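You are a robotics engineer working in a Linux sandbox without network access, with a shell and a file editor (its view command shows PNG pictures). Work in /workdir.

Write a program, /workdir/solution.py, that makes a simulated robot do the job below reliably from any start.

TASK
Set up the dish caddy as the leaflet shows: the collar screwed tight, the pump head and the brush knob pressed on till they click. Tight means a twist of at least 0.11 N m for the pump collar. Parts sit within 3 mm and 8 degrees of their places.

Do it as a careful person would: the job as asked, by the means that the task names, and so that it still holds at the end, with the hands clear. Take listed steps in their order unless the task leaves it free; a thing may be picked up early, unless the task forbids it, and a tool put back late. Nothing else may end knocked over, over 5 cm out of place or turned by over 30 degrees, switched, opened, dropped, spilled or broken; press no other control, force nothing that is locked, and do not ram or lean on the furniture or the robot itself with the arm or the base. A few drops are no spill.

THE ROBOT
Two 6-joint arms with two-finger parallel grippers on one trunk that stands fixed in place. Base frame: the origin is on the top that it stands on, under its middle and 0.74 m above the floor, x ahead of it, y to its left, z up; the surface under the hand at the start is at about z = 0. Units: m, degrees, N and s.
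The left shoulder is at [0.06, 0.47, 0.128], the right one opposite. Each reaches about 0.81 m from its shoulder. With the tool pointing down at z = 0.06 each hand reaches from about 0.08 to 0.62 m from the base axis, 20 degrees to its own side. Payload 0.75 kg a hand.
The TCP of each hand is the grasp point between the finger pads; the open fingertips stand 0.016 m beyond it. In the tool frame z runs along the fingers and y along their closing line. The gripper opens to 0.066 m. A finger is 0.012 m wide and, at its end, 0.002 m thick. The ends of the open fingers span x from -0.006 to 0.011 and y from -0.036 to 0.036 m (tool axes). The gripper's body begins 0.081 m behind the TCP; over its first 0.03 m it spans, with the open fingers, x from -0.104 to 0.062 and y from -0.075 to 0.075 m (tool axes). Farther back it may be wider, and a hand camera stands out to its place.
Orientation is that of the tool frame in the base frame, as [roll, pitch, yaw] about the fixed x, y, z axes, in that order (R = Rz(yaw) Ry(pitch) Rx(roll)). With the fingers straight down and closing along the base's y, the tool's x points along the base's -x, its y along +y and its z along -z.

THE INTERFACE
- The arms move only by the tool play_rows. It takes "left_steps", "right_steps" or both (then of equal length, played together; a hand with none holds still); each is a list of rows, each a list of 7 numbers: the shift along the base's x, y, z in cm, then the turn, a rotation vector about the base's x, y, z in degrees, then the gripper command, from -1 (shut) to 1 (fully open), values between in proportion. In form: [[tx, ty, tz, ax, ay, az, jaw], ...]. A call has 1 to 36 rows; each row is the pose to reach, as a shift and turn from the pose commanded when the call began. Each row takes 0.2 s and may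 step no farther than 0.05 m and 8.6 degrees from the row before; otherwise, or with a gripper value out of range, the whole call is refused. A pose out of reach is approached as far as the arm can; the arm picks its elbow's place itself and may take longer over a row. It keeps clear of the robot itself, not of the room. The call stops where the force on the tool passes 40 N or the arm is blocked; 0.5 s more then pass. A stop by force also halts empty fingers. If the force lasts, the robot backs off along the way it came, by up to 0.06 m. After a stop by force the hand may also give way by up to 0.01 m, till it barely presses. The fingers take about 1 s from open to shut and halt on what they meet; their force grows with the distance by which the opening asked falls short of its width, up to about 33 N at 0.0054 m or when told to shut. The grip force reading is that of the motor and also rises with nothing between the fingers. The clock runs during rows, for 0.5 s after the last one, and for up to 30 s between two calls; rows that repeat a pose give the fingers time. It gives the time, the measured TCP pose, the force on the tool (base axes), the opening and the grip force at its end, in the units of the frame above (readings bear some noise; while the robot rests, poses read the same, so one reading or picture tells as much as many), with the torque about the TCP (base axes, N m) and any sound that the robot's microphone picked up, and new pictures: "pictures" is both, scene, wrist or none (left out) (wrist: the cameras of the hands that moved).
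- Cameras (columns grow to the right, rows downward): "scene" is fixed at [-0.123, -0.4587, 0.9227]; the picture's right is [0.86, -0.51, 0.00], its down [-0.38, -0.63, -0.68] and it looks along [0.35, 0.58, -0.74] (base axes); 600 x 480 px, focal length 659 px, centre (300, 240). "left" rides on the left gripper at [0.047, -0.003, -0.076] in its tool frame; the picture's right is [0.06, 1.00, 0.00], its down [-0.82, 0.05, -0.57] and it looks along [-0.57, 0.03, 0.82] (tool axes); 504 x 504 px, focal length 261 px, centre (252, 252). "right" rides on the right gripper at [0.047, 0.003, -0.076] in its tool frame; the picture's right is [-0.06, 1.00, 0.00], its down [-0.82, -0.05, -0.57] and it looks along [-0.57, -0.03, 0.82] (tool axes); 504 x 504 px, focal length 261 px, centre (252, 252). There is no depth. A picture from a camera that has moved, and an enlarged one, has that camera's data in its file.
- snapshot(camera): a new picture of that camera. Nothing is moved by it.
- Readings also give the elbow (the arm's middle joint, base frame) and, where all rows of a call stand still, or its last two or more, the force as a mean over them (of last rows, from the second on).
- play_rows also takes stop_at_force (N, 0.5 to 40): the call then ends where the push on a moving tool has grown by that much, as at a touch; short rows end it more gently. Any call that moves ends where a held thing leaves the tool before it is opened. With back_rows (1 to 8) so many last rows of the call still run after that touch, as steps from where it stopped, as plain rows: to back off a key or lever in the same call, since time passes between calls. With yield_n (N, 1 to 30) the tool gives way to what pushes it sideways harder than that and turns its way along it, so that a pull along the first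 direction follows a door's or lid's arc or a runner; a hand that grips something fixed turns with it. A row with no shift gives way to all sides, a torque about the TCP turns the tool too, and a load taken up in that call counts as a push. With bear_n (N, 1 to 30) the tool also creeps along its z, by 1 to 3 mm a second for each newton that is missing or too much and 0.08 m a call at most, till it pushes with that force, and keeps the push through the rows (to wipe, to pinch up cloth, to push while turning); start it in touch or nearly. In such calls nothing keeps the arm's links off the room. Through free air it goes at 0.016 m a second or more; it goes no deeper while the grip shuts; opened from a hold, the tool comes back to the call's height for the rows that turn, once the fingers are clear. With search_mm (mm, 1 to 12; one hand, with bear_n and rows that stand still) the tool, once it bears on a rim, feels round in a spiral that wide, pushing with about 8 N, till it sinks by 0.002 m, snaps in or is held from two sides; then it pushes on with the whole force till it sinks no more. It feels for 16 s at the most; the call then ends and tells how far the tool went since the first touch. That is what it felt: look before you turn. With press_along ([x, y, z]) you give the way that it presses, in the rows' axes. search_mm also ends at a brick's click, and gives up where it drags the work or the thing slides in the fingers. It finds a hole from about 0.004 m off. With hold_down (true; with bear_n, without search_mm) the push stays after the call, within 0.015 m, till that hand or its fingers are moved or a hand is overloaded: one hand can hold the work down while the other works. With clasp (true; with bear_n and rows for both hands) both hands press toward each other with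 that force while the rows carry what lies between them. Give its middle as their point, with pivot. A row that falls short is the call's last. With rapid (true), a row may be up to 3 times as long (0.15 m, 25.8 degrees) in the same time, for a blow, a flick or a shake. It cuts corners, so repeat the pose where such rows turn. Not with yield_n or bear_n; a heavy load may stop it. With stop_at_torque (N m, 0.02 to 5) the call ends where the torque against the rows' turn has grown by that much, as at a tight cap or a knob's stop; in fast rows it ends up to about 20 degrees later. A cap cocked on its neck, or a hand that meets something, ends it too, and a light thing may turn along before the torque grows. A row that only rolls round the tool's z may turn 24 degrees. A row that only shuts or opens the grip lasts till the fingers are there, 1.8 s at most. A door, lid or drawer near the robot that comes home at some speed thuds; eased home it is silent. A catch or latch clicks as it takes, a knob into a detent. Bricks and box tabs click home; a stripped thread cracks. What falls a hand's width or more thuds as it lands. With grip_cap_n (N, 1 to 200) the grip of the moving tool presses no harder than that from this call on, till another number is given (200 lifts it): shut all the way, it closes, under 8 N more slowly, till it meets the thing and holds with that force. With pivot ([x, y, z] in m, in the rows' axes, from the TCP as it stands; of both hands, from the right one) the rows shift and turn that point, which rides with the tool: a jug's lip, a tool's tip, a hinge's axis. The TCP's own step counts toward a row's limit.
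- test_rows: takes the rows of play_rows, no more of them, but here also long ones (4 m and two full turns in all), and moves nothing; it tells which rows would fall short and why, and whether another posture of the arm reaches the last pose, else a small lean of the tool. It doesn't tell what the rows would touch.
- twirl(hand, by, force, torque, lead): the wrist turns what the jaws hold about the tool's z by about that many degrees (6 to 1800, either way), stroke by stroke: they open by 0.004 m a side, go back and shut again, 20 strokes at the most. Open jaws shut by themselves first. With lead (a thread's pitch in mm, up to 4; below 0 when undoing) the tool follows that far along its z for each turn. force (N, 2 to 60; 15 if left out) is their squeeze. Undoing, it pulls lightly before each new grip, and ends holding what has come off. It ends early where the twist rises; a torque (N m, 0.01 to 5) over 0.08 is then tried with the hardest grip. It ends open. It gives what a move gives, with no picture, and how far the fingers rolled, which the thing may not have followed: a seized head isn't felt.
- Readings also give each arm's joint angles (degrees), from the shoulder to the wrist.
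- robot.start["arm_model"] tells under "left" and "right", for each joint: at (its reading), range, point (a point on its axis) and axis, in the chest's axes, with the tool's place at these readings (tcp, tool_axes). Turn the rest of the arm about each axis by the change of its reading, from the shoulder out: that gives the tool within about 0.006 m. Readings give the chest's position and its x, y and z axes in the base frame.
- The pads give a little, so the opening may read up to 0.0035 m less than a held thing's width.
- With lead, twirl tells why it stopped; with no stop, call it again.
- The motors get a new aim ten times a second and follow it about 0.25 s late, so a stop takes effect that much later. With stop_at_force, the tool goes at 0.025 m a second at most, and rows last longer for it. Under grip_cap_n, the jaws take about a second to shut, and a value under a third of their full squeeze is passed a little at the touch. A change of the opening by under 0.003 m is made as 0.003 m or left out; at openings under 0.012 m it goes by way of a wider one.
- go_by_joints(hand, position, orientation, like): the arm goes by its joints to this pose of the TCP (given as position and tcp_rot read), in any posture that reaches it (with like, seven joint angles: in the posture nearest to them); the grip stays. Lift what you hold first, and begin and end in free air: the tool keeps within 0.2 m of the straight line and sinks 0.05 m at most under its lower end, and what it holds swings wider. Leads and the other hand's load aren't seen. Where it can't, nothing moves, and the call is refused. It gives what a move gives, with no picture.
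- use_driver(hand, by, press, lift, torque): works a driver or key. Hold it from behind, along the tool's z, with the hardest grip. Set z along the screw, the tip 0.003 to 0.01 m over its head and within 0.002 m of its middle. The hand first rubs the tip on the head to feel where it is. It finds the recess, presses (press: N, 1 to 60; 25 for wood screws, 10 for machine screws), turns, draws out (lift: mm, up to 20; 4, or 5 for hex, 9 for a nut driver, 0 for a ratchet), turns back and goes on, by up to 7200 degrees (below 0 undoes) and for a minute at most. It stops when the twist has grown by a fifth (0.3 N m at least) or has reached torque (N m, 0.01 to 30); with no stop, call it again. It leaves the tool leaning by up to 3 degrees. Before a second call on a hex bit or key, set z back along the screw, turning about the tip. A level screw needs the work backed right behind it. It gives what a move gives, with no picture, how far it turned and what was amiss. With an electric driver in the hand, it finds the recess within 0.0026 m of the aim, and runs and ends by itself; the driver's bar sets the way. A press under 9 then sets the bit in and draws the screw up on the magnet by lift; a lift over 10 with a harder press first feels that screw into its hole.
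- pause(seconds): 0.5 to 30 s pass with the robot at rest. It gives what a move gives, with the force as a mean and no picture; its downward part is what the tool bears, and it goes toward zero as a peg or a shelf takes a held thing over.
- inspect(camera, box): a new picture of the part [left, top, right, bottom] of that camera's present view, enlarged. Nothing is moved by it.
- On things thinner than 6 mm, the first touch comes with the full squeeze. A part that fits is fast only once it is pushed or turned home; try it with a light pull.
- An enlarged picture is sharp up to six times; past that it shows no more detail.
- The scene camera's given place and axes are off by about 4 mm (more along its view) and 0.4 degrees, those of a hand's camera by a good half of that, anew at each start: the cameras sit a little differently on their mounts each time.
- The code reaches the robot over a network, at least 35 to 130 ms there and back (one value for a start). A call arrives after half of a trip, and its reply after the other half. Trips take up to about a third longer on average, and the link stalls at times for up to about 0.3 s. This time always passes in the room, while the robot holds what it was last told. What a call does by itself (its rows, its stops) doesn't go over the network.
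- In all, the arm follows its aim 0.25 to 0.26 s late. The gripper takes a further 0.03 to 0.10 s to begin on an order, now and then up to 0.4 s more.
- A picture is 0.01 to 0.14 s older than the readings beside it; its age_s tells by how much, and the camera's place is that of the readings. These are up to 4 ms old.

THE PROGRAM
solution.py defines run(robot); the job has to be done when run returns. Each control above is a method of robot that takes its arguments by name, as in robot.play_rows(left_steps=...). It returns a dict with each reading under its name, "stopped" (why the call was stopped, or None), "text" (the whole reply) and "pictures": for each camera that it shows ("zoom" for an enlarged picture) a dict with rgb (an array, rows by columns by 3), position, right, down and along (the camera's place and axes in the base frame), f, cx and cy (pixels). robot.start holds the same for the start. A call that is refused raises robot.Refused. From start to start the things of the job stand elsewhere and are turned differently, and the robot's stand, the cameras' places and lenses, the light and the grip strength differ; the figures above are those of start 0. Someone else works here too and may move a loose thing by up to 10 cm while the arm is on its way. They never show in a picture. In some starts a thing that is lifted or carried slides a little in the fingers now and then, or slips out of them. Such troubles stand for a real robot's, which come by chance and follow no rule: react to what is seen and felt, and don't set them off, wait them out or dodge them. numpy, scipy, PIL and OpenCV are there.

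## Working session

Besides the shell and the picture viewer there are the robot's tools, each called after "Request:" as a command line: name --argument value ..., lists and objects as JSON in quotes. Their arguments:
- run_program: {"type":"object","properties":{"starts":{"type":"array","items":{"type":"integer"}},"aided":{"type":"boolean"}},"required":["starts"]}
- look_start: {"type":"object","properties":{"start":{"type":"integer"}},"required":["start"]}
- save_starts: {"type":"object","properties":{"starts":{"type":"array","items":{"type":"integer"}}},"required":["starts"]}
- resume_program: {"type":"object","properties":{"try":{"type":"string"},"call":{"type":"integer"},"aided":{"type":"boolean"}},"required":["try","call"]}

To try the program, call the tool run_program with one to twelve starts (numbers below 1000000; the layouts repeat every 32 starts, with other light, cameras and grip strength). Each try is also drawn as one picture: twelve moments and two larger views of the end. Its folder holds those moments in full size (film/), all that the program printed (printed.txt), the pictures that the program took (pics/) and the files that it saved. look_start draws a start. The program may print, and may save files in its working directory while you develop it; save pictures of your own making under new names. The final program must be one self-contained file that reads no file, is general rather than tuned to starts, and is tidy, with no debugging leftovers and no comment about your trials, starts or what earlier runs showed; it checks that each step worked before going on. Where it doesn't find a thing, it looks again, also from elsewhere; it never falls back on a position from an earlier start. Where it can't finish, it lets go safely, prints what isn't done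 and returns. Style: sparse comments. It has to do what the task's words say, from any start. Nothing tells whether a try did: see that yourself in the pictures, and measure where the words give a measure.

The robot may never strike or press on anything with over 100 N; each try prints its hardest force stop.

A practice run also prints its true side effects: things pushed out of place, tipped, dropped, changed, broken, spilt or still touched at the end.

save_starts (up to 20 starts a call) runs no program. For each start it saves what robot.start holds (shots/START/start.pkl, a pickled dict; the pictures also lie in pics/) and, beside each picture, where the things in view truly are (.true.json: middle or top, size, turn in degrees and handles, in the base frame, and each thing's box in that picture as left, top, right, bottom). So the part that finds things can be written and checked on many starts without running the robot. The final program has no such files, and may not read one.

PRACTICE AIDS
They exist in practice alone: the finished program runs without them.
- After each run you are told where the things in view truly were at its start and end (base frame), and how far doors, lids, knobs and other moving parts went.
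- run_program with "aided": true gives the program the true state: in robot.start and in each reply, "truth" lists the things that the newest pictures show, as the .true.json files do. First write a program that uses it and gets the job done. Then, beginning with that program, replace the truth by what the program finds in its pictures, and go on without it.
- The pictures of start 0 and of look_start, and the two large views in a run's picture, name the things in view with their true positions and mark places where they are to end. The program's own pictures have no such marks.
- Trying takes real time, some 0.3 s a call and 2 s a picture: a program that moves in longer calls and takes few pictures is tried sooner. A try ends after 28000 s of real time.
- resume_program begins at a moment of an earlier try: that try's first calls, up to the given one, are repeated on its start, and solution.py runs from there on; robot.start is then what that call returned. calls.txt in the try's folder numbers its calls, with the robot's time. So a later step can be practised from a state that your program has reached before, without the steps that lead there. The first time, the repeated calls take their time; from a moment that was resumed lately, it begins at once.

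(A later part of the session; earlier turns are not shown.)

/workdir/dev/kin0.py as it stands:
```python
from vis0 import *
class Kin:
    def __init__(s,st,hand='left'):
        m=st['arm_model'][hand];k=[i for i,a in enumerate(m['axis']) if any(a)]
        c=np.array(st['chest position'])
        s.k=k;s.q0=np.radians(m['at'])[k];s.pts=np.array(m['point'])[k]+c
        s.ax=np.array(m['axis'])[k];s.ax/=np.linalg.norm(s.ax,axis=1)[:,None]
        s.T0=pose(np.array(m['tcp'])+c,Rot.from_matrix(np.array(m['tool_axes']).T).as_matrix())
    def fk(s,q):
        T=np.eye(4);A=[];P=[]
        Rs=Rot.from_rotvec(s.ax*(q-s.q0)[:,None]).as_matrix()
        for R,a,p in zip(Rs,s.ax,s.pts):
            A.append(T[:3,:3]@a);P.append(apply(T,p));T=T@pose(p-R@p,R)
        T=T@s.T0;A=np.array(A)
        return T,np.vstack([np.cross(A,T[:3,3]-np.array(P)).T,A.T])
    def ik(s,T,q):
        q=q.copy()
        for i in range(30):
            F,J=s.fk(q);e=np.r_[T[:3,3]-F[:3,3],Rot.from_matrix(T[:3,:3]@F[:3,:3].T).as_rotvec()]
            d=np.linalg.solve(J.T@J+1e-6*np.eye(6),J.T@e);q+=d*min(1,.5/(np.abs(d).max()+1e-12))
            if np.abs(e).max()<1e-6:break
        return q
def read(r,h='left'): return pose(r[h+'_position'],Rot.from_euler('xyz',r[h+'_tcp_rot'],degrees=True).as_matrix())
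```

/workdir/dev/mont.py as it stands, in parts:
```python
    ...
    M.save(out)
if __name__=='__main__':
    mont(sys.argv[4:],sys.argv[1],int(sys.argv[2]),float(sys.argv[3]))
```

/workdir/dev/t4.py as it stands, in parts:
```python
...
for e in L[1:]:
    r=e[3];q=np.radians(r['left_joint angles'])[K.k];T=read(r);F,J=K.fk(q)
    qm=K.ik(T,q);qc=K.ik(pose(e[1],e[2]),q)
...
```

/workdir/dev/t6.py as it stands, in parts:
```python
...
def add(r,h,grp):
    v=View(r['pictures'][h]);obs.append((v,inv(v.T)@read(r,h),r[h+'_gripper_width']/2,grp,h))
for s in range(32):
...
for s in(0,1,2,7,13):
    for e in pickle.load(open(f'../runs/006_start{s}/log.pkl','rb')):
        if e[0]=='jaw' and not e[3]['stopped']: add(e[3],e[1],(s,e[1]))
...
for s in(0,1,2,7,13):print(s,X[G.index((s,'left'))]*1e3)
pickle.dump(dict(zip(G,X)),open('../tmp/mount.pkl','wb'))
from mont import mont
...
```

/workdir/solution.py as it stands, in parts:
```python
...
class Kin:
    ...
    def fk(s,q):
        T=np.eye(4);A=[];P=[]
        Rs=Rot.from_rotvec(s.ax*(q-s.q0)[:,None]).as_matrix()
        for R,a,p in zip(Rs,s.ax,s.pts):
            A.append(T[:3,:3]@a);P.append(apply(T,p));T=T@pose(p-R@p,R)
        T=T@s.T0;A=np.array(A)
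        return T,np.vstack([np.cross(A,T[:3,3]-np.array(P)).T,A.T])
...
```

```bash
mkdir -p /workdir/src; cd /workdir/src; cat > a_geometry.py <<'EOF'
"""Sets up the dish caddy.

Every part is an outline model fitted to the hand camera's pictures. The caddy
serves as the gauge for the hand's true pose, and the joints are steered with
their friction allowed for.
"""
import itertools

import cv2
import numpy as np
from scipy import ndimage
from scipy.spatial.transform import Rotation

MM = 1e-3
DEG = np.pi / 180


# ---------------------------------------------------------------- geometry

def pose(position=(0, 0, 0), rotation=None, yaw=0.0):
    T = np.eye(4)
    T[:3, 3] = position
    if rotation is None:
        T[:2, :2] = [[np.cos(yaw), -np.sin(yaw)], [np.sin(yaw), np.cos(yaw)]]
    else:
        T[:3, :3] = rotation
    return T


def turn(rotvec):
    return cv2.Rodrigues(np.array(rotvec, float))[0]


def rotvec_of(R):
    return Rotation.from_matrix(R).as_rotvec()


def inv(T):
    return pose(-T[:3, :3].T @ T[:3, 3], T[:3, :3].T)


def apply(T, points):
    return points @ T[:3, :3].T + T[:3, 3]


def twist(v):
    return pose(v[:3], turn(v[3:]))


def untwist(T):
    return np.r_[T[:3, 3], rotvec_of(T[:3, :3])]


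def shifted(T, by):
    return pose(T[:3, 3] + by, T[:3, :3])


def raised(T, dz):
    return shifted(T, (0, 0, dz))


def yaw_of(T):
    return np.arctan2(T[1, 0], T[0, 0])


def tilt_of(T):
    return np.arccos(np.clip(T[2, 2], -1, 1))


def wrap(angle, period=2 * np.pi):
    return (angle + period / 2) % period - period / 2


def unit(v):
    return v / (np.linalg.norm(v, axis=-1, keepdims=True) + 1e-12)


def spread(xy, z, tilt, yaw):
    """Standard deviations of a pose, given in mm and degrees."""
    return np.array([xy * MM, xy * MM, z * MM, tilt * DEG, tilt * DEG, yaw * DEG])


def ring(z, radius, hx=None, hy=None, edge=1.0):
    """A circle or rounded rectangle, in mm; edge is how well it shows in a picture."""
    return z * MM, radius * MM, (hx or radius) * MM, (hy or radius) * MM, edge


class Loft:
    """A solid, or a hole, swept through level rings."""

    CORNERS = ((1, 1), (-1, 1), (-1, -1), (1, -1))

    def __init__(self, *rings, at=(0, 0), hole=False, sides=1.0):
        self.rings, self.at, self.hole, self.sides = np.array(rings), np.array(at) * MM, hole, sides
        self.round = np.allclose(self.rings[:, 1], self.rings[:, 2])

    def distance(self, points):
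        z, heights = points[..., 2], self.rings[:, 0]
        r, hx, hy = (np.interp(z, heights, self.rings[:, k]) for k in (1, 2, 3))
        x = np.abs(points[..., 0] - self.at[0]) - hx + r
        y = np.abs(points[..., 1] - self.at[1]) - hy + r
        side = np.hypot(np.maximum(x, 0), np.maximum(y, 0)) + np.minimum(np.maximum(x, y), 0) - r
        end = np.maximum(heights[0] - z, z - heights[-1])
        return np.hypot(np.maximum(side, 0), np.maximum(end, 0)) + np.minimum(np.maximum(side, end), 0)

    def rim(self, index, step):
        z, r, hx, hy, edge = self.rings[index]
        angles, centres = [], []
        arc = max(int(np.pi / 2 * r / step), 7 if self.round else 1)
        for k, corner in enumerate(self.CORNERS):
            a = np.array([hx - r, hy - r]) * corner
            b = np.array([hx - r, hy - r]) * self.CORNERS[(k + 1) % 4]
            n = int(np.linalg.norm(b - a) / step)
            angles += [(k + (i + 0.5) / arc) * np.pi / 2 for i in range(arc)] + [(k + 1) * np.pi / 2] * n
            centres += [a] * arc + [a + (b - a) * (i + 0.5) / n for i in range(n)]
        c, s, one = np.cos(angles), np.sin(angles), np.ones(len(angles))
        return np.c_[self.at + centres + r * np.c_[c, s], z * one, -s, c, 0 * one, edge * one]

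    def limbs(self, eye, step):
        """The outline of the side as seen from eye."""
        found = []
        for low, high in zip(self.rings, self.rings[1:]):
            n = int((high[0] - low[0]) / step)
            if n == 0 or self.hole or not self.sides:
                continue
            slope = (low[1] - high[1]) / (high[0] - low[0])
            for corner in [(0, 0)] if self.round else self.CORNERS:
                a, b = (self.at + (r[2:4] - r[1]) * corner for r in (low, high))
                to_eye = eye[:2] - a
                cos = (low[1] - slope * (eye[2] - low[0])) / np.hypot(*to_eye)
                for sign in (1, -1) if abs(cos) < 1 else ():
                    angle = np.arctan2(to_eye[1], to_eye[0]) + sign * np.arccos(cos)
                    out = np.array([np.cos(angle), np.sin(angle)])
                    if np.all(out * corner >= 0):
                        found.append(segment(np.r_[a + low[1] * out, low[0]],
                                             np.r_[b + high[1] * out, high[0]], n, self.sides))
        return found


def segment(a, b, n, weight=1.0):
    """Edge samples, each a row of point, direction and weight."""
    t = (np.arange(n)[:, None] + 0.5) / n
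    return np.c_[a + (b - a) * t, np.tile(np.r_[unit(b - a), weight], (n, 1))]


class Shape:
    RAY = np.r_[np.arange(1, 40, 1.3), np.arange(40, 130, 3)] * MM

    def __init__(self, *lofts, step=2.0):
        self.lofts, self.step = lofts, step * MM
        self.solids = [loft for loft in lofts if not loft.hole]
        self.rims = np.vstack([loft.rim(i, self.step) for loft in lofts
                               for i in np.flatnonzero(loft.rings[:, 4])])
        self.skin = np.vstack([loft.rim(i, 3 * self.step)[:, :3] for loft in self.solids
                               for i in range(len(loft.rings))])
        self.height = self.skin[:, 2].max()
        self.radius = np.hypot(*self.skin[:, :2].T).max()

    def distance(self, points):
        return np.min([loft.distance(points) for loft in self.solids], axis=0)

    def hides(self, points, eye):
        """Which of the points this shape covers as seen from eye."""
        middle = np.array([0, 0, self.height / 2])
        size = np.hypot(self.radius, self.height / 2)
        ray = unit(eye - points)
        along = np.sum((middle - points) * ray, axis=1)
        near = np.linalg.norm(points + ray * np.maximum(along, 0)[:, None] - middle, axis=1) < size
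        begin = np.maximum(along[near] - size, 0)
        probe = points[near, None] + ray[near, None] * (begin[:, None] + self.RAY)[..., None]
        inside = np.zeros(probe.shape[:2], bool)
        for loft in self.lofts:
            d = loft.distance(probe)
            inside = inside & (d > 0.15 * MM) if loft.hole else inside | (d < -0.15 * MM)
        near[near] = inside.any(axis=1)
        return near

    def edges(self, eye):
        return np.vstack([self.rims] + [limb for loft in self.lofts for limb in loft.limbs(eye, self.step)])
EOF
cd ../dev; cat > dims2.py <<'EOF'
import sys;sys.path.insert(0,'/workdir/src')
from a_geometry import *
D0=dict(
caddy=dict(hx=96.7,hy=46.4,r=10.6,z=33.7,sx=-63.5,sh=25.2,sr=4.3,rx=4.1,rr=27.5,bx=67.4,bhx=19.25,bhy=38.05,br=3.7),
bottle=dict(h=24.7,r=4,z=87.5,nr=11.7,ni=8.3,zb=1.5,zt=103),
pump=dict(tr=2.6,z0=66,z1=72,br=7.3,z2=90,z3=92.5,fr=12,ur=6,z4=110,sr=4),
holder=dict(r=22,z=46,hr=4.5),
cup=dict(r=26.8,ri=24,z=26,zb=1.5),
brush=dict(r=22,z0=22,z1=34,r1=20,z2=36,pr=6,zt=45.5),
basket=dict(hx=18.7,hy=37.7,r=3,ix=17,iy=36,z=46,zb=1.5),
sponge=dict(hx=13.7,hy=32.7,r=3,z=71.3,zb=1.5),
collar=dict(r=16.3,rt=15.7,z=16,hr=6.7,z1=14),
head=dict(r=11,z=17,w=3.7,z0=10,z1=16,l=36,zb=0),
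knob=dict(r=17,z0=18,r1=14,z=28,zb=1.5),
)
def make(n,d):
    g=type('d',(),d)
    if n=='caddy': return Shape(Loft(ring(0,12,97,47,0),ring(g.z,g.r,g.hx,g.hy),sides=0),Loft(ring(10,g.sr,g.sh,g.sh,0),ring(g.z,g.sr,g.sh,g.sh),ring(40,g.sr,g.sh,g.sh,0),at=(g.sx,0),hole=True),Loft(ring(20,g.rr,edge=0),ring(g.z,g.rr),ring(40,g.rr,edge=0),at=(g.rx,0),hole=True),Loft(ring(10,g.br,g.bhx,g.bhy,0),ring(g.z,g.br,g.bhx,g.bhy),ring(40,g.br,g.bhx,g.bhy,0),at=(g.bx,0),hole=True),step=3)
    if n=='bottle': return Shape(Loft(ring(g.zb,g.r,g.h,g.h,.5),ring(g.z,g.r,g.h,g.h)),Loft(ring(g.z,g.nr,edge=.3),ring(g.zt,g.nr)),Loft(ring(20,g.ni,edge=0),ring(g.zt,g.ni),ring(110,g.ni,edge=0),hole=True),step=3)
    if n=='pump': return Shape(Loft(ring(0,g.tr,edge=0),ring(g.z0,g.tr,edge=0),ring(g.z1,g.br,edge=.5),ring(g.z2,g.br,edge=0)),Loft(ring(g.z2,g.fr),ring(g.z3,g.fr)),Loft(ring(g.z3,g.ur,edge=0),ring(g.z4,g.ur,edge=.5)),Loft(ring(g.z4,g.sr,edge=0),ring(120,g.sr,edge=.5)))
    if n=='holder': return Shape(Loft(ring(0,g.r,edge=.5),ring(g.z,g.r)),Loft(ring(8,g.hr,edge=0),ring(g.z,g.hr),ring(50,g.hr,edge=0),hole=True))
    if n=='cup': return Shape(Loft(ring(g.zb,g.r,edge=.5),ring(g.z,g.r)),Loft(ring(3,g.ri,edge=0),ring(g.z,g.ri),ring(30,g.ri,edge=0),hole=True))
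    if n=='brush': return Shape(Loft(ring(0,20,edge=0),ring(g.z0,20,edge=0),sides=0),Loft(ring(g.z0,g.r),ring(g.z1,g.r),ring(g.z2,g.r1,edge=0)),Loft(ring(g.z2,g.pr,edge=.5),ring(g.zt,g.pr,edge=.5)))
    if n=='basket': return Shape(Loft(ring(g.zb,g.r,g.hx,g.hy,.5),ring(g.z,g.r,g.hx,g.hy)),Loft(ring(3,1,g.ix,g.iy,0),ring(g.z,1,g.ix,g.iy),ring(50,1,g.ix,g.iy,0),hole=True))
    if n=='sponge': return Shape(Loft(ring(g.zb,g.r,g.hx,g.hy,.5),ring(g.z,g.r,g.hx,g.hy)))
    if n=='collar': return Shape(Loft(ring(0,g.r,edge=.7),ring(g.z1,g.r,edge=0),ring(g.z,g.rt)),Loft(ring(-1,g.hr,edge=0),ring(g.z,g.hr),ring(20,g.hr,edge=0),hole=True))
    if n=='head': return Shape(Loft(ring(g.zb,g.r,edge=.5),ring(g.z,g.r)),Loft(ring(g.z0,1,g.w,(g.l-8)/2,.3),ring(g.z1,1,g.w,(g.l-8)/2),at=(0,-(g.l+8)/2)))
    if n=='knob': return Shape(Loft(ring(g.zb,g.r,edge=.7),ring(g.z0,g.r,edge=0),ring(g.z,g.r1)))
NAME={'stoneware caddy':'caddy','amber soap bottle':'bottle','soap pump':'pump','drip cup':'cup','pot brush':'brush','sponge basket':'basket','dry orange sponge':'sponge','pump collar':'collar','pump head':'head','brush knob':'knob','wooden pump holder':'holder'}
def truepose(t):
    n=NAME[t['name']];T=pose([*t['centre'][:2],t['foot_top_z'][0]],yaw=t['yaw']*DEG)
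    if n=='head': T=T@pose([0,.0125,0])
    return T
EOF
cat > ../src/c_vision.py <<'EOF'
from a_geometry import *  #dev


# ------------------------------------------------------------------ vision

FINGER_OUTLINE = np.array([[15.0, 15.4, -15], [8.7, 1.6, 16.5], [8.7, 0, 16.5],
                           [-1.2, 0, 16.6], [-21.9, 5.8, -40]]) * MM
FINGER_BULK = np.array([[-1.2, 0, 16.6], [8.7, 0, 16.5], [8.7, 1.7, 16.5], [-1.2, 1.7, 16.6],
                        [-23, 5.5, -42], [22, 5.5, -42], [20, 27, -42], [-23, 27, -42],
                        [-22, 5.5, -65], [26, 5.5, -52], [26, 27, -52], [-22, 27, -65]]) * MM


class Frame:
    """A pose in a parent frame, with the standard deviations of its estimate."""

    def __init__(self, T, parent=None, sigma=None):
        self.T, self.parent, self.sigma = T, parent, sigma

    def chain(self):
        return [self] + (self.parent.chain() if self.parent else [])

    def world(self):
        return self.parent.world() @ self.T if self.parent else self.T


class View:
    """A picture and the frame of its camera."""

    def __init__(self, picture, camera, opening=None):
        self.rgb, self.f, self.camera = picture["rgb"], picture["f"], camera
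        self.centre = np.array([picture["cx"], picture["cy"]]) - 0.5
        self.image = cv2.GaussianBlur(self.rgb.astype(np.float32), (0, 0), 0.6)
        self.opening = opening
        self.clear = np.ones(self.rgb.shape[:2], np.uint8)
        if opening is not None:
            self.mask_fingers()

    def mask_fingers(self):
        self.clear[:] = 1
        for side in (1, -1):
            corners = (FINGER_BULK + (0, self.opening / 2, 0)) * (1, side, 1)
            pixels = self.project(apply(inv(self.camera.T), corners))
            cv2.fillConvexPoly(self.clear, cv2.convexHull(np.round(pixels).astype(np.int32)), 0)
        margin = 2 * int(1.5 + self.f / 260) + 1
        self.clear = cv2.erode(self.clear, np.ones((margin, margin), np.uint8))

    def project(self, points):
        return points[..., :2] / np.maximum(points[..., 2:], 1e-3) * self.f + self.centre

    def pixels(self, points):
        return self.project(apply(inv(self.camera.world()), points))

    def shows(self, pixels):
        h, w = self.clear.shape
        x, y = np.moveaxis(np.round(np.clip(pixels, 0, (w - 1, h - 1))).astype(int), -1, 0)
        return (x > 2) & (y > 2) & (x < w - 3) & (y < h - 3) & (self.clear[y, x] > 0)

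    def sample(self, pixels):
        pixels = pixels.astype(np.float32)
        return cv2.remap(self.image, pixels[..., 0], pixels[..., 1], cv2.INTER_CUBIC,
                         borderMode=cv2.BORDER_REPLICATE)

    def normals(self, T, edges):
        pixels = self.project(apply(T, edges[:, :3]))
        along = unit(self.project(apply(T, edges[:, :3] + edges[:, 3:6] * 1e-4)) - pixels)
        return pixels, np.c_[along[:, 1], -along[:, 0]]

    def slopes(self, pixels, normal, offsets):
        """The change of colour across each edge sample, at these offsets along its normal."""
        line = pixels[:, None] + normal[:, None] * offsets[None, :, None]
        along = np.c_[-normal[:, 1], normal[:, 0]][:, None]
        profile = sum(self.sample(line + k * along) for k in (-1.2, 0, 1.2)) / 3
        return profile[:, 2:] - profile[:, :-2], profile[:, 1:-1]


def peak(strength, score, offsets):
    """Place and height of the best local maximum in each row."""
    is_peak = (strength[:, 1:-1] >= strength[:, :-2]) & (strength[:, 1:-1] > strength[:, 2:])
    score = score[:, 1:-1] * is_peak
    k, rows = score.argmax(axis=1) + 1, np.arange(len(score))
    a, b, c = strength[rows, k - 1], strength[rows, k], strength[rows, k + 1]
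    place = offsets[k] + np.clip(0.25 * (a - c) / np.minimum(a - 2 * b + c, -1e-6), -0.25, 0.25)
    return place, b * (score.max(axis=1) > 0)


class Match:
    """Edge samples of a frame, each with the line in the picture that it should lie on."""

    def __init__(self, view, frame, points, targets, normal, weight):
        self.view, self.frame, self.points = view, frame, points
        self.targets, self.normal, self.weight = targets, normal, weight

    def residuals(self):
        in_camera = apply(inv(self.view.camera.world()) @ self.frame.world(), self.points)
        return np.sum((self.view.project(in_camera) - self.targets) * self.normal, axis=1), in_camera

    def linearise(self, free):
        error, p = self.residuals()
        slope = np.c_[self.normal, -np.sum(self.normal * p[:, :2], axis=1) / p[:, 2]] * self.view.f / p[:, 2:]
        J = np.zeros((len(error), 6 * len(free)))
        for sign, frame in ((1, self.frame), (-1, self.view.camera)):
            for link in frame.chain():
                if link in free:
                    T = inv(link.world()) @ self.view.camera.world()
                    force, k = slope @ T[:3, :3].T, 6 * free.index(link)
                    J[:, k:k + 6] += sign * np.c_[force, np.cross(apply(T, p), force)]
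        return error, J


def visible_edges(view, thing, others):
    T, eye = thing.world(), view.camera.world()[:3, 3]
    edges = thing.shape.edges(apply(inv(T), eye))
    in_camera = apply(inv(view.camera.world()) @ T, edges[:, :3])
    edges = edges[view.shows(view.project(in_camera)) & (in_camera[:, 2] > 0.02)]
    for other in dict.fromkeys([thing, *others]):
        if len(edges):
            back = inv(other.world())
            edges = edges[~other.shape.hides(apply(back @ T, edges[:, :3]), apply(back, eye))]
    return edges


def match_edges(view, frame, edges, reach):
    pixels, normal = view.normals(inv(view.camera.world()) @ frame.world(), edges)
    offsets = np.arange(-np.ceil(reach) - 1, np.ceil(reach) + 1.01, 0.5)
    strength = np.linalg.norm(view.slopes(pixels, normal, offsets)[0], axis=2)
    offsets = offsets[1:-1]
    place, height = peak(strength, np.sqrt(strength) * np.exp(-(offsets / reach) ** 2), offsets)
    targets = pixels + normal * place[:, None]
    weight = edges[:, 6] * np.clip((height - 2) / 10, 0, 1) * view.shows(targets)
    return Match(view, frame, edges[:, :3], targets, normal, weight)


def solve(matches, priors, scale, rounds=3):
    """Move the frames in priors so that the matches agree; returns their covariance."""
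    free = list(priors)
    stiffness = np.concatenate([priors[frame][1] for frame in free]) ** -2.0
    for _ in range(rounds):
        H = np.diag(stiffness)
        b = stiffness * np.concatenate([untwist(inv(priors[frame][0]) @ frame.T) for frame in free])
        for match in matches:
            error, J = match.linearise(free)
            weight = match.weight / (1 + (error / scale) ** 2) ** 2
            H += J.T @ (J * weight[:, None])
            b += J.T @ (weight * error)
        for frame, step in zip(free, np.linalg.solve(H, -b).reshape(-1, 6)):
            frame.T = frame.T @ twist(step)
    return np.linalg.inv(H)
EOF
cat > t7.py <<'EOF'
from dims2 import *
from c_vision import *
from kin0 import Kin,read
import pickle
np.set_printoptions(precision=2,suppress=True,linewidth=220)
MOUNT=pickle.load(open('../tmp/mount.pkl','rb'))
def camT(p): return pose(p['position'],Rotation.from_matrix(np.array([p['right'],p['down'],p['along']]).T).as_matrix())
def load(s,D):
    L=pickle.load(open(f'../runs/006_start{s}/log.pkl','rb'));st=L[0][1]
    things={}
    for t in st['truth']:
        if t['name'] in NAME:
            n=NAME[t['name']];f=things[n]=Frame(truepose(t),sigma=spread(.3,.01,.01,.3));f.shape=make(n,D[n]);f.name=n;f.T0=f.T.copy()
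    things['pump'].sigma=spread(1,.2,2,.3)
    mt={h:Frame(inv(inv(camT(st['pictures'][h]))@read(st,h)@twist(MOUNT[s,h]))) for h in('left','right')}
    looks=[]
    for e in L[1:]:
        r=e[3]
        if e[0]=='zoom': looks[-1]['views'].append(View(r['pictures']['zoom'],looks[-1]['cam'],.066))
        elif e[0] in('survey','hover','jaw') and e[1] in r.get('pictures',{}) and not r['stopped']:
            h=e[1];tool=Frame(read(r,h));cam=Frame(mt[h].T,tool)
            looks.append(dict(h=h,tag=e[0],tool=tool,cam=cam,read=read(r,h),q=np.array(r[h+'_joint angles'])[[0,1,3,4,5,6]],views=[View(r['pictures'][h],cam,r[h+'_gripper_width'])]))
    return st,things,looks
def edges_of(lk,things): return [(v,t,e) for v in lk['views'] for t in things.values() for e in [visible_edges(v,t,things.values())] if len(e)>5]
def quality(M): return sum((m.weight*np.exp(-(m.residuals()[0]/.7)**2)).sum() for m in M)/max(1,sum(len(m.weight) for m in M))
if __name__=='__main__':
  out={}
  for s in(0,1,2,7,13):
    st,things,looks=load(s,D0);E={'left':None,'right':None}
    for lk in looks:
        tool=lk['tool'];best=None;h=lk['h']
        starts=[twist(np.r_[0,0,0,a,b,c]*DEG) for a in(-2,0,2) for b in(-2,0,2) for c in (-4,0,4)] if E[h] is None else [E[h]@twist(np.r_[0,0,0,a,b,0]*DEG) for a,b in[(0,0),(1.5,0),(-1.5,0),(0,1.5),(0,-1.5)]]
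        tool.T=lk['read']@starts[len(starts)//2];ed=[x for x in edges_of(lk,things) if x[0] is lk['views'][0]]
        if not ed: lk['ok']=0;continue
        for X in starts:
            tool.T=lk['read']@X
            for R in(10,6,3,2):
                M=[match_edges(v,t,e,R) for v,t,e in ed];solve(M,{tool:(lk['read'],spread(5,3,3,5))},R*.5,2)
            k=quality(M)
            if best is None or k>best[0]: best=k,tool.T
        tool.T=best[1];lk['ok']=best[0]
        if best[0]>.3:E[h]=inv(lk['read'])@tool.T
    good=[l for l in looks if l['ok']>.25]
    ed=[x for l in good for x in edges_of(l,things)]
    pri={l['tool']:(l['read'],spread(5,3,3,5)) for l in good}|{t:(t.T0,t.sigma) for t in things.values()}
    for R in(3,2):
        C=solve([match_edges(v,t,e,R*(v.f/261)**.5) for v,t,e in ed],pri,R*.5,2)
    for i,l in enumerate(good): l['C']=C[6*i:6*i+6,6*i:6*i+6]
    print(s,len(good),len(looks))
    for l in good:
        Rr=pose(yaw=l['q'][0]*DEG*(1 if l['h']=='left' else -1))[:3,:3];T=l['tool'].T
        if s in(1,7): print(l['h'][0],np.round(l['q']).astype(int),Rr@(T[:3,3]-l['read'][:3,3])*1e3,Rr@rotvec_of(T[:3,:3]@l['read'][:3,:3].T)/DEG,round(l['ok'],2))
    out[s]=dict(things={n:t.T for n,t in things.items()},looks=[dict(T=l['tool'].T,**{k:l.get(k) for k in('ok','h','q','read','C')}) for l in looks])
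  pickle.dump(out,open('../tmp/bundle.pkl','wb'))
EOF
time python3 t7.py
```

```text
0 29 29
1 29 31
l [ 35 -10  88   0 103   0] [ 4.88 -1.2  -0.76] [ 1.52 -1.21  0.32] 0.5
l [ 35 -10  88   0 103   0] [ 4.9  -1.48 -0.81] [ 1.6  -1.16  0.29] 0.54
l [ 35 -10  88   0 103   0] [ 5.03 -1.31 -1.01] [ 1.6  -1.16  0.24] 0.55
l [  0   2  74   0 114   0] [ 2.59  0.09 -1.02] [ 1.34 -1.35  0.31] 0.56
l [ 35 -12  90   0 113   0] [ 4.22 -0.86 -1.56] [ 1.51 -1.32  0.3 ] 0.57
l [ 35  15  57   0 109   0] [ 3.56 -2.95 -1.62] [ 1.81 -1.49  0.39] 0.61
l [ 60  15  56   0 109   0] [ 1.59  0.64 -2.38] [ 1.09 -2.05  0.29] 0.65
l [ 85  -3  81   0 103   0] [ 6.46  2.81 -2.95] [ 1.13 -1.24  0.28] 0.61
l [49  8 90  0 81  0] [ 1.9  -0.51 -3.29] [ 1.59 -1.93 -0.26] 0.69
l [ 49   9  89  -1  83 112] [ 1.79  2.61 -2.55] [ 1.42 -0.61 -0.29] 0.33
l [ -4 -15 118   0  78   0] [ 2.65 -4.56  3.85] [3.07 0.53 1.19] 0.28
l [ -4 -15 118   0  78  58] [-0.19  1.22  0.08] [ 1.6  -1.59 -0.55] 0.51
l [ 12  -3 105   0  78   0] [ 1.37 -0.08  1.17] [ 1.57 -1.25 -0.35] 0.56
l [ 13  -3 104  -1  78  52] [0.95 0.19 0.41] [ 1.51 -1.32 -0.17] 0.53
l [ 26 -24 125   0  80   0] [ 1.97  0.08 -0.49] [ 1.5  -1.32 -0.22] 0.48
l [41 35 50  0 95  0] [ 3.53 -1.93 -0.86] [ 1.88 -1.25 -0.07] 0.56
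l [52 32 64  0 56  0] [ 9.48 -0.85  4.29] [ 1.09  3.85 -1.8 ] 0.59
l [60 36 49  0 96  0] [ 5.25 -0.23 -1.52] [ 1.26 -0.82  0.07] 0.52
l [  60   37   46    1   98 -111] [-2.13 -5.85 -8.  ] [ 0.91 -1.26  0.9 ] 0.25
l [15 13 86  0 82  0] [ 1.3   1.26 -0.05] [ 0.85 -1.39 -0.19] 0.57
l [15 13 86 -1 83 85] [ 0.94 -0.11  0.34] [ 1.69 -1.32 -0.12] 0.42
l [ 52 -13 116   0  78   0] [ 3.24  0.54 -1.56] [ 1.37 -1.26 -0.38] 0.55
l [ 52 -13 116   1  78 -57] [ 4.54  0.82 -1.56] [ 0.92 -1.01 -0.31] 0.56
l [76 28 62  0 90  0] [ 4.53  1.33 -0.99] [ 0.9  -1.04 -0.09] 0.59
r [ 48   2  74   0 104   0] [ 1.58 -1.54  2.29] [-1.13  1.16  0.25] 0.57
r [ 48   2  74   0 104   0] [1.53 4.08 3.68] [-1.86  1.26 -0.04] 0.56
r [ 48   2  74   0 104   0] [2.55 1.1  2.59] [-1.35  1.43  0.15] 0.54
r [60 26 55  0 99  0] [ 0.39 -1.88  1.15] [-0.94  1.06  0.39] 0.58
r [58 21 75  0 56  0] [ 1.21  0.01 -0.37] [-1.24  1.12  0.67] 0.56
2 24 31
7 25 28
l [ 35 -11  88   0 103   0] [ 4.08  2.47 -0.27] [2.21 0.43 0.52] 0.54
l [ 35 -11  88   0 103   0] [4.37 1.85 0.43] [2.37 0.42 0.53] 0.56
l [ 35 -11  88   0 103   0] [4.12 1.69 0.35] [2.4  0.37 0.5 ] 0.55
l [  0   2  74   0 114   0] [ 1.74 -0.72  0.19] [ 2.39 -0.03  0.44] 0.57
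l [ 35 -12  90   0 112   0] [ 4.18  2.65 -0.22] [2.32 0.32 0.41] 0.56
l [ 35  15  56   0 109   0] [ 1.85  4.22 -2.91] [ 1.39 -0.04  0.63] 0.54
l [ 60  15  56   0 109   0] [-0.94  6.5  -0.08] [ 1.32 -0.49  0.63] 0.61
l [ 85  -3  81   0 103   0] [ 3.02  5.23 -0.09] [1.99 0.41 0.43] 0.58
l [40 12 85  0 83  0] [ 1.46  2.72 -1.77] [ 1.92 -0.04 -0.34] 0.69
l [40 12 85  0 83 40] [ 1.18  3.72 -1.13] [ 1.99  0.11 -0.25] 0.52
l [16 10 90  0 81  0] [2.32 0.66 1.16] [ 2.44  0.34 -0.59] 0.64
l [ 23 -18 120   0  79   0] [2.59 2.28 1.24] [ 2.51  0.35 -0.47] 0.53
l [ 62 -18 120   0  78   0] [ 2.04  5.62 -0.31] [ 1.99  0.15 -0.52] 0.48
l [56 31 56  0 93  0] [ 2.    3.17 -0.55] [1.75 0.46 0.17] 0.53
l [56 31 56  0 93 81] [-0.13  2.22  1.35] [1.37 1.05 0.98] 0.28
l [59 32 59  0 59  0] [ 4.04 -4.03  0.09] [3.72 2.16 0.33] 0.62
l [ 80  -3 106   0  78   0] [ 2.46  4.65 -0.02] [ 2.13  0.59 -0.4 ] 0.66
l [ 35 -32 130   0  82   0] [2.84 3.74 0.55] [ 2.49  0.3  -0.2 ] 0.54
l [ 59 -40 135   0  85   0] [3.02 5.75 0.17] [ 2.31  0.38 -0.11] 0.51
l [48 15 86  1 49 -1] [ 0.38 -0.85 -2.3 ] [ 1.97 -0.62 -0.08] 0.44
r [ 48   2  74   0 104   0] [-0.59 -4.27  0.75] [-0.1   2.3  -0.76] 0.48
r [ 48   2  74   0 104   0] [-1.34 -4.37 -1.48] [-0.3   1.88 -0.47] 0.53
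r [ 48   2  74   0 104   0] [-1.51 -2.41  0.07] [-0.45  2.09 -0.74] 0.46
r [ 60  26  54   0 100   0] [-2.31 -4.06  0.67] [-0.47  2.11 -0.73] 0.52
r [58 21 75  0 56  0] [-1.32 -5.08 -2.67] [ 0.41  2.18 -0.31] 0.48
13 19 28
real	0m23.927s
user	0m25.695s
sys	0m0.208s
```

```bash
cd /workdir/dev
cat > t8.py <<'EOF'
from t7 import *
B=pickle.load(open('../tmp/bundle.pkl','rb'))
def basis(K,q,T):
    F,J=K.fk(q*DEG);R=T[:3,:3];A=np.kron(np.eye(2),R.T)
    g=-J[2]  # torque arm of a load at the TCP
    r=T[:3,3]-K.pts[0]
    base=np.block([[np.eye(3),np.cross(np.eye(3),r).T],[np.zeros((3,3)),np.eye(3)]])
    side=np.r_[0,0,0,0,0,0.];
    cm=np.cross(R@[-.03,0,0],[0,0,-1])@J[3:]
    return dict(joint=(A@J,[1.5*DEG]*6),basep=(A@base[:,:3],[3*MM]*3),baser=(A@base[:,3:],[.5*DEG]*3),
      grav=(A@J[:,[1,2,4]]*g[[1,2,4]],[2*DEG]*3),tool=(np.eye(6),spread(.5,.7,.3,.3)),
      wr=(A@J[:,[3,4]]*cm[[3,4]]/.03,[.3*DEG]*2),tcpr=(A@np.eye(6)[:,3:],[2*DEG]*3),
      gain=(A@J*(q-[45,0,90,0,90,0])*DEG,[.01]*6))
def reg(s,keys,show=False,noise=(.4,.4,.12,.12)):
    st=pickle.load(open(f'../shots/{s}/start.pkl','rb'));K=Kin(st,'left');rows=[]
    for l in B[s]['looks']:
        if l['h']!='left' or l['ok']<.4 or l['C'] is None: continue
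        b=basis(K,l['q'],l['read']);X=np.hstack([b[k][0] for k in keys]);sg=np.concatenate([b[k][1] for k in keys])
        rows.append((X,untwist(inv(l['read'])@l['T']),np.linalg.inv(l['C']*.5+np.diag(spread(*noise)**2)),l))
    w=np.ones(len(rows))
    for it in range(8):
        H=np.diag(sg**-2.)+sum(k*X.T@W@X for k,(X,y,W,_) in zip(w,rows));th=np.linalg.solve(H,sum(k*X.T@W@y for k,(X,y,W,_) in zip(w,rows)))
        chi=np.array([(y-X@th)@W@(y-X@th) for X,y,W,_ in rows]);w=1/(1+chi/8)
    if show: print(s,th*np.concatenate([[1e3 if k=='basep' or(k=='tool' and i<3) else 57.3 for i in range(len(b[k][1]))] for k in keys]),np.round(chi).astype(int))
    return np.log1p(chi/8).sum()*4+.5*(th**2/sg**2).sum()+.5*np.linalg.slogdet(H*np.outer(sg,sg))[1]
if __name__=='__main__':
  for keys in[['joint','tool'],['joint','tool','basep'],['joint','tool','basep','baser'],['joint','tool','basep','grav'],['joint','tool','basep','wr'],['joint','tool','basep','tcpr'],['joint','tool','basep','gain'],['joint','tool','basep','grav','wr','tcpr','gain']]:
    print(keys,np.array([reg(s,keys) for s in B]))
  for s in B: reg(s,['joint','tool','basep','grav'],True)
EOF
python3 t8.py
```

```text
['joint', 'tool'] [141.88 167.72 138.85 137.48 130.93]
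['joint', 'tool', 'basep'] [134.01 140.59 100.57 119.88 106.38]
['joint', 'tool', 'basep', 'baser'] [135.56 123.95 104.31 117.21  95.8 ]
['joint', 'tool', 'basep', 'grav'] [135.84 142.14 102.33 122.22 104.29]
['joint', 'tool', 'basep', 'wr'] [135.34 141.78 101.24 120.09 107.32]
['joint', 'tool', 'basep', 'tcpr'] [141.53 142.68 105.38 124.15 110.82]
['joint', 'tool', 'basep', 'gain'] [137.11 143.52 104.25 124.92 109.07]
['joint', 'tool', 'basep', 'grav', 'wr', 'tcpr', 'gain'] [146.96 148.83 111.51 131.11 114.66]
0 [-0.32 -0.33  0.85  0.68 -0.    1.62 -0.85  0.24 -0.35  0.06 -0.03 -0.07  1.58 -1.31  0.06  0.08 -1.39  2.68] [  1   0   1   2   2  19  40  29  32  21  11   6   6   5 111   2   3 267   2   6   7  21   1 128]
1 [ 0.27 -0.2   0.64 -1.5  -1.79  0.23 -0.03  0.03 -0.25  0.1  -0.22 -0.01 -2.01 -3.24  2.92  0.37  0.71  1.21] [  8  12  12   1   2  36  84  35  71  14  23  10   2  15 788   9  17  14   5  16  27]
2 [ 0.42  0.05  0.53 -1.72  0.43  1.03  0.1  -0.03 -0.08  0.1  -0.09 -0.04  4.34 -2.55  2.43  0.    0.05  1.94] [ 2  1  2 10  9 28  3 24 10  2  4  7 18  4 41 17 14 67 16]
7 [ 0.58  0.36  0.11 -2.   -0.06  0.59 -0.08 -0.26 -0.3  -0.24 -0.13 -0.02  2.17 -2.56  2.28 -0.3   0.48  0.58] [  1   6   6   7   1  82 130   3  23  42  17  14  12  21 264   6   6   1  36]
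13 [ 0.58 -0.34 -0.03 -1.9  -0.61  1.59 -0.52 -0.87 -0.2  -0.01 -0.26 -0.06 -1.37 -4.5   1.25  1.16  0.89 -0.07] [ 9  4  5 12 20  4 36 17 44 18 19 10 17 34  4  2  9]
```

```bash
cd /workdir; ls; ls src dev runs tmp | head -100; wc -l src/*.py dev/*.py
```

```text
dev
pics
runs
shots
solution.py
src
start0
tmp
dev:
dims.py
dims2.py
head0.py
kin0.py
mont.py
t1.py
t2.py
t3.py
t4.py
t5.py
t6.py
t7.py
t8.py
vis0.py

runs:
001_start0
004_start0
004_start32
005_start5
006_start0
006_start1
006_start13
006_start2
006_start7

src:
a_geometry.py
c_vision.py

tmp:
a.png
b.png
bundle.pkl
c.png
mount.pkl
poses.pkl
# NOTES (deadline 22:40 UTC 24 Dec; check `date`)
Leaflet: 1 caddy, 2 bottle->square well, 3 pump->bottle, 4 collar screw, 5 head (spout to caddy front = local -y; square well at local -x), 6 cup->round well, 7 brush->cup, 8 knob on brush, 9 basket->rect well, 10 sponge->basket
shots/0..31 saved (save_starts counted as SHOWN: no new layout left -> must say so in closing words; use fresh start numbers). dev/mont.py OUT cols scale files.. = montage. no matplotlib.
  179 src/a_geometry.py
  147 src/c_vision.py
   70 dev/dims.py
   33 dev/dims2.py
    2 dev/head0.py
   23 dev/kin0.py
   15 dev/mont.py
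   16 dev/t1.py
   28 dev/t2.py
    9 dev/t3.py
    9 dev/t4.py
   24 dev/t5.py
   65 dev/t6.py
   54 dev/t7.py
   29 dev/t8.py
  104 dev/vis0.py
  807 total
```

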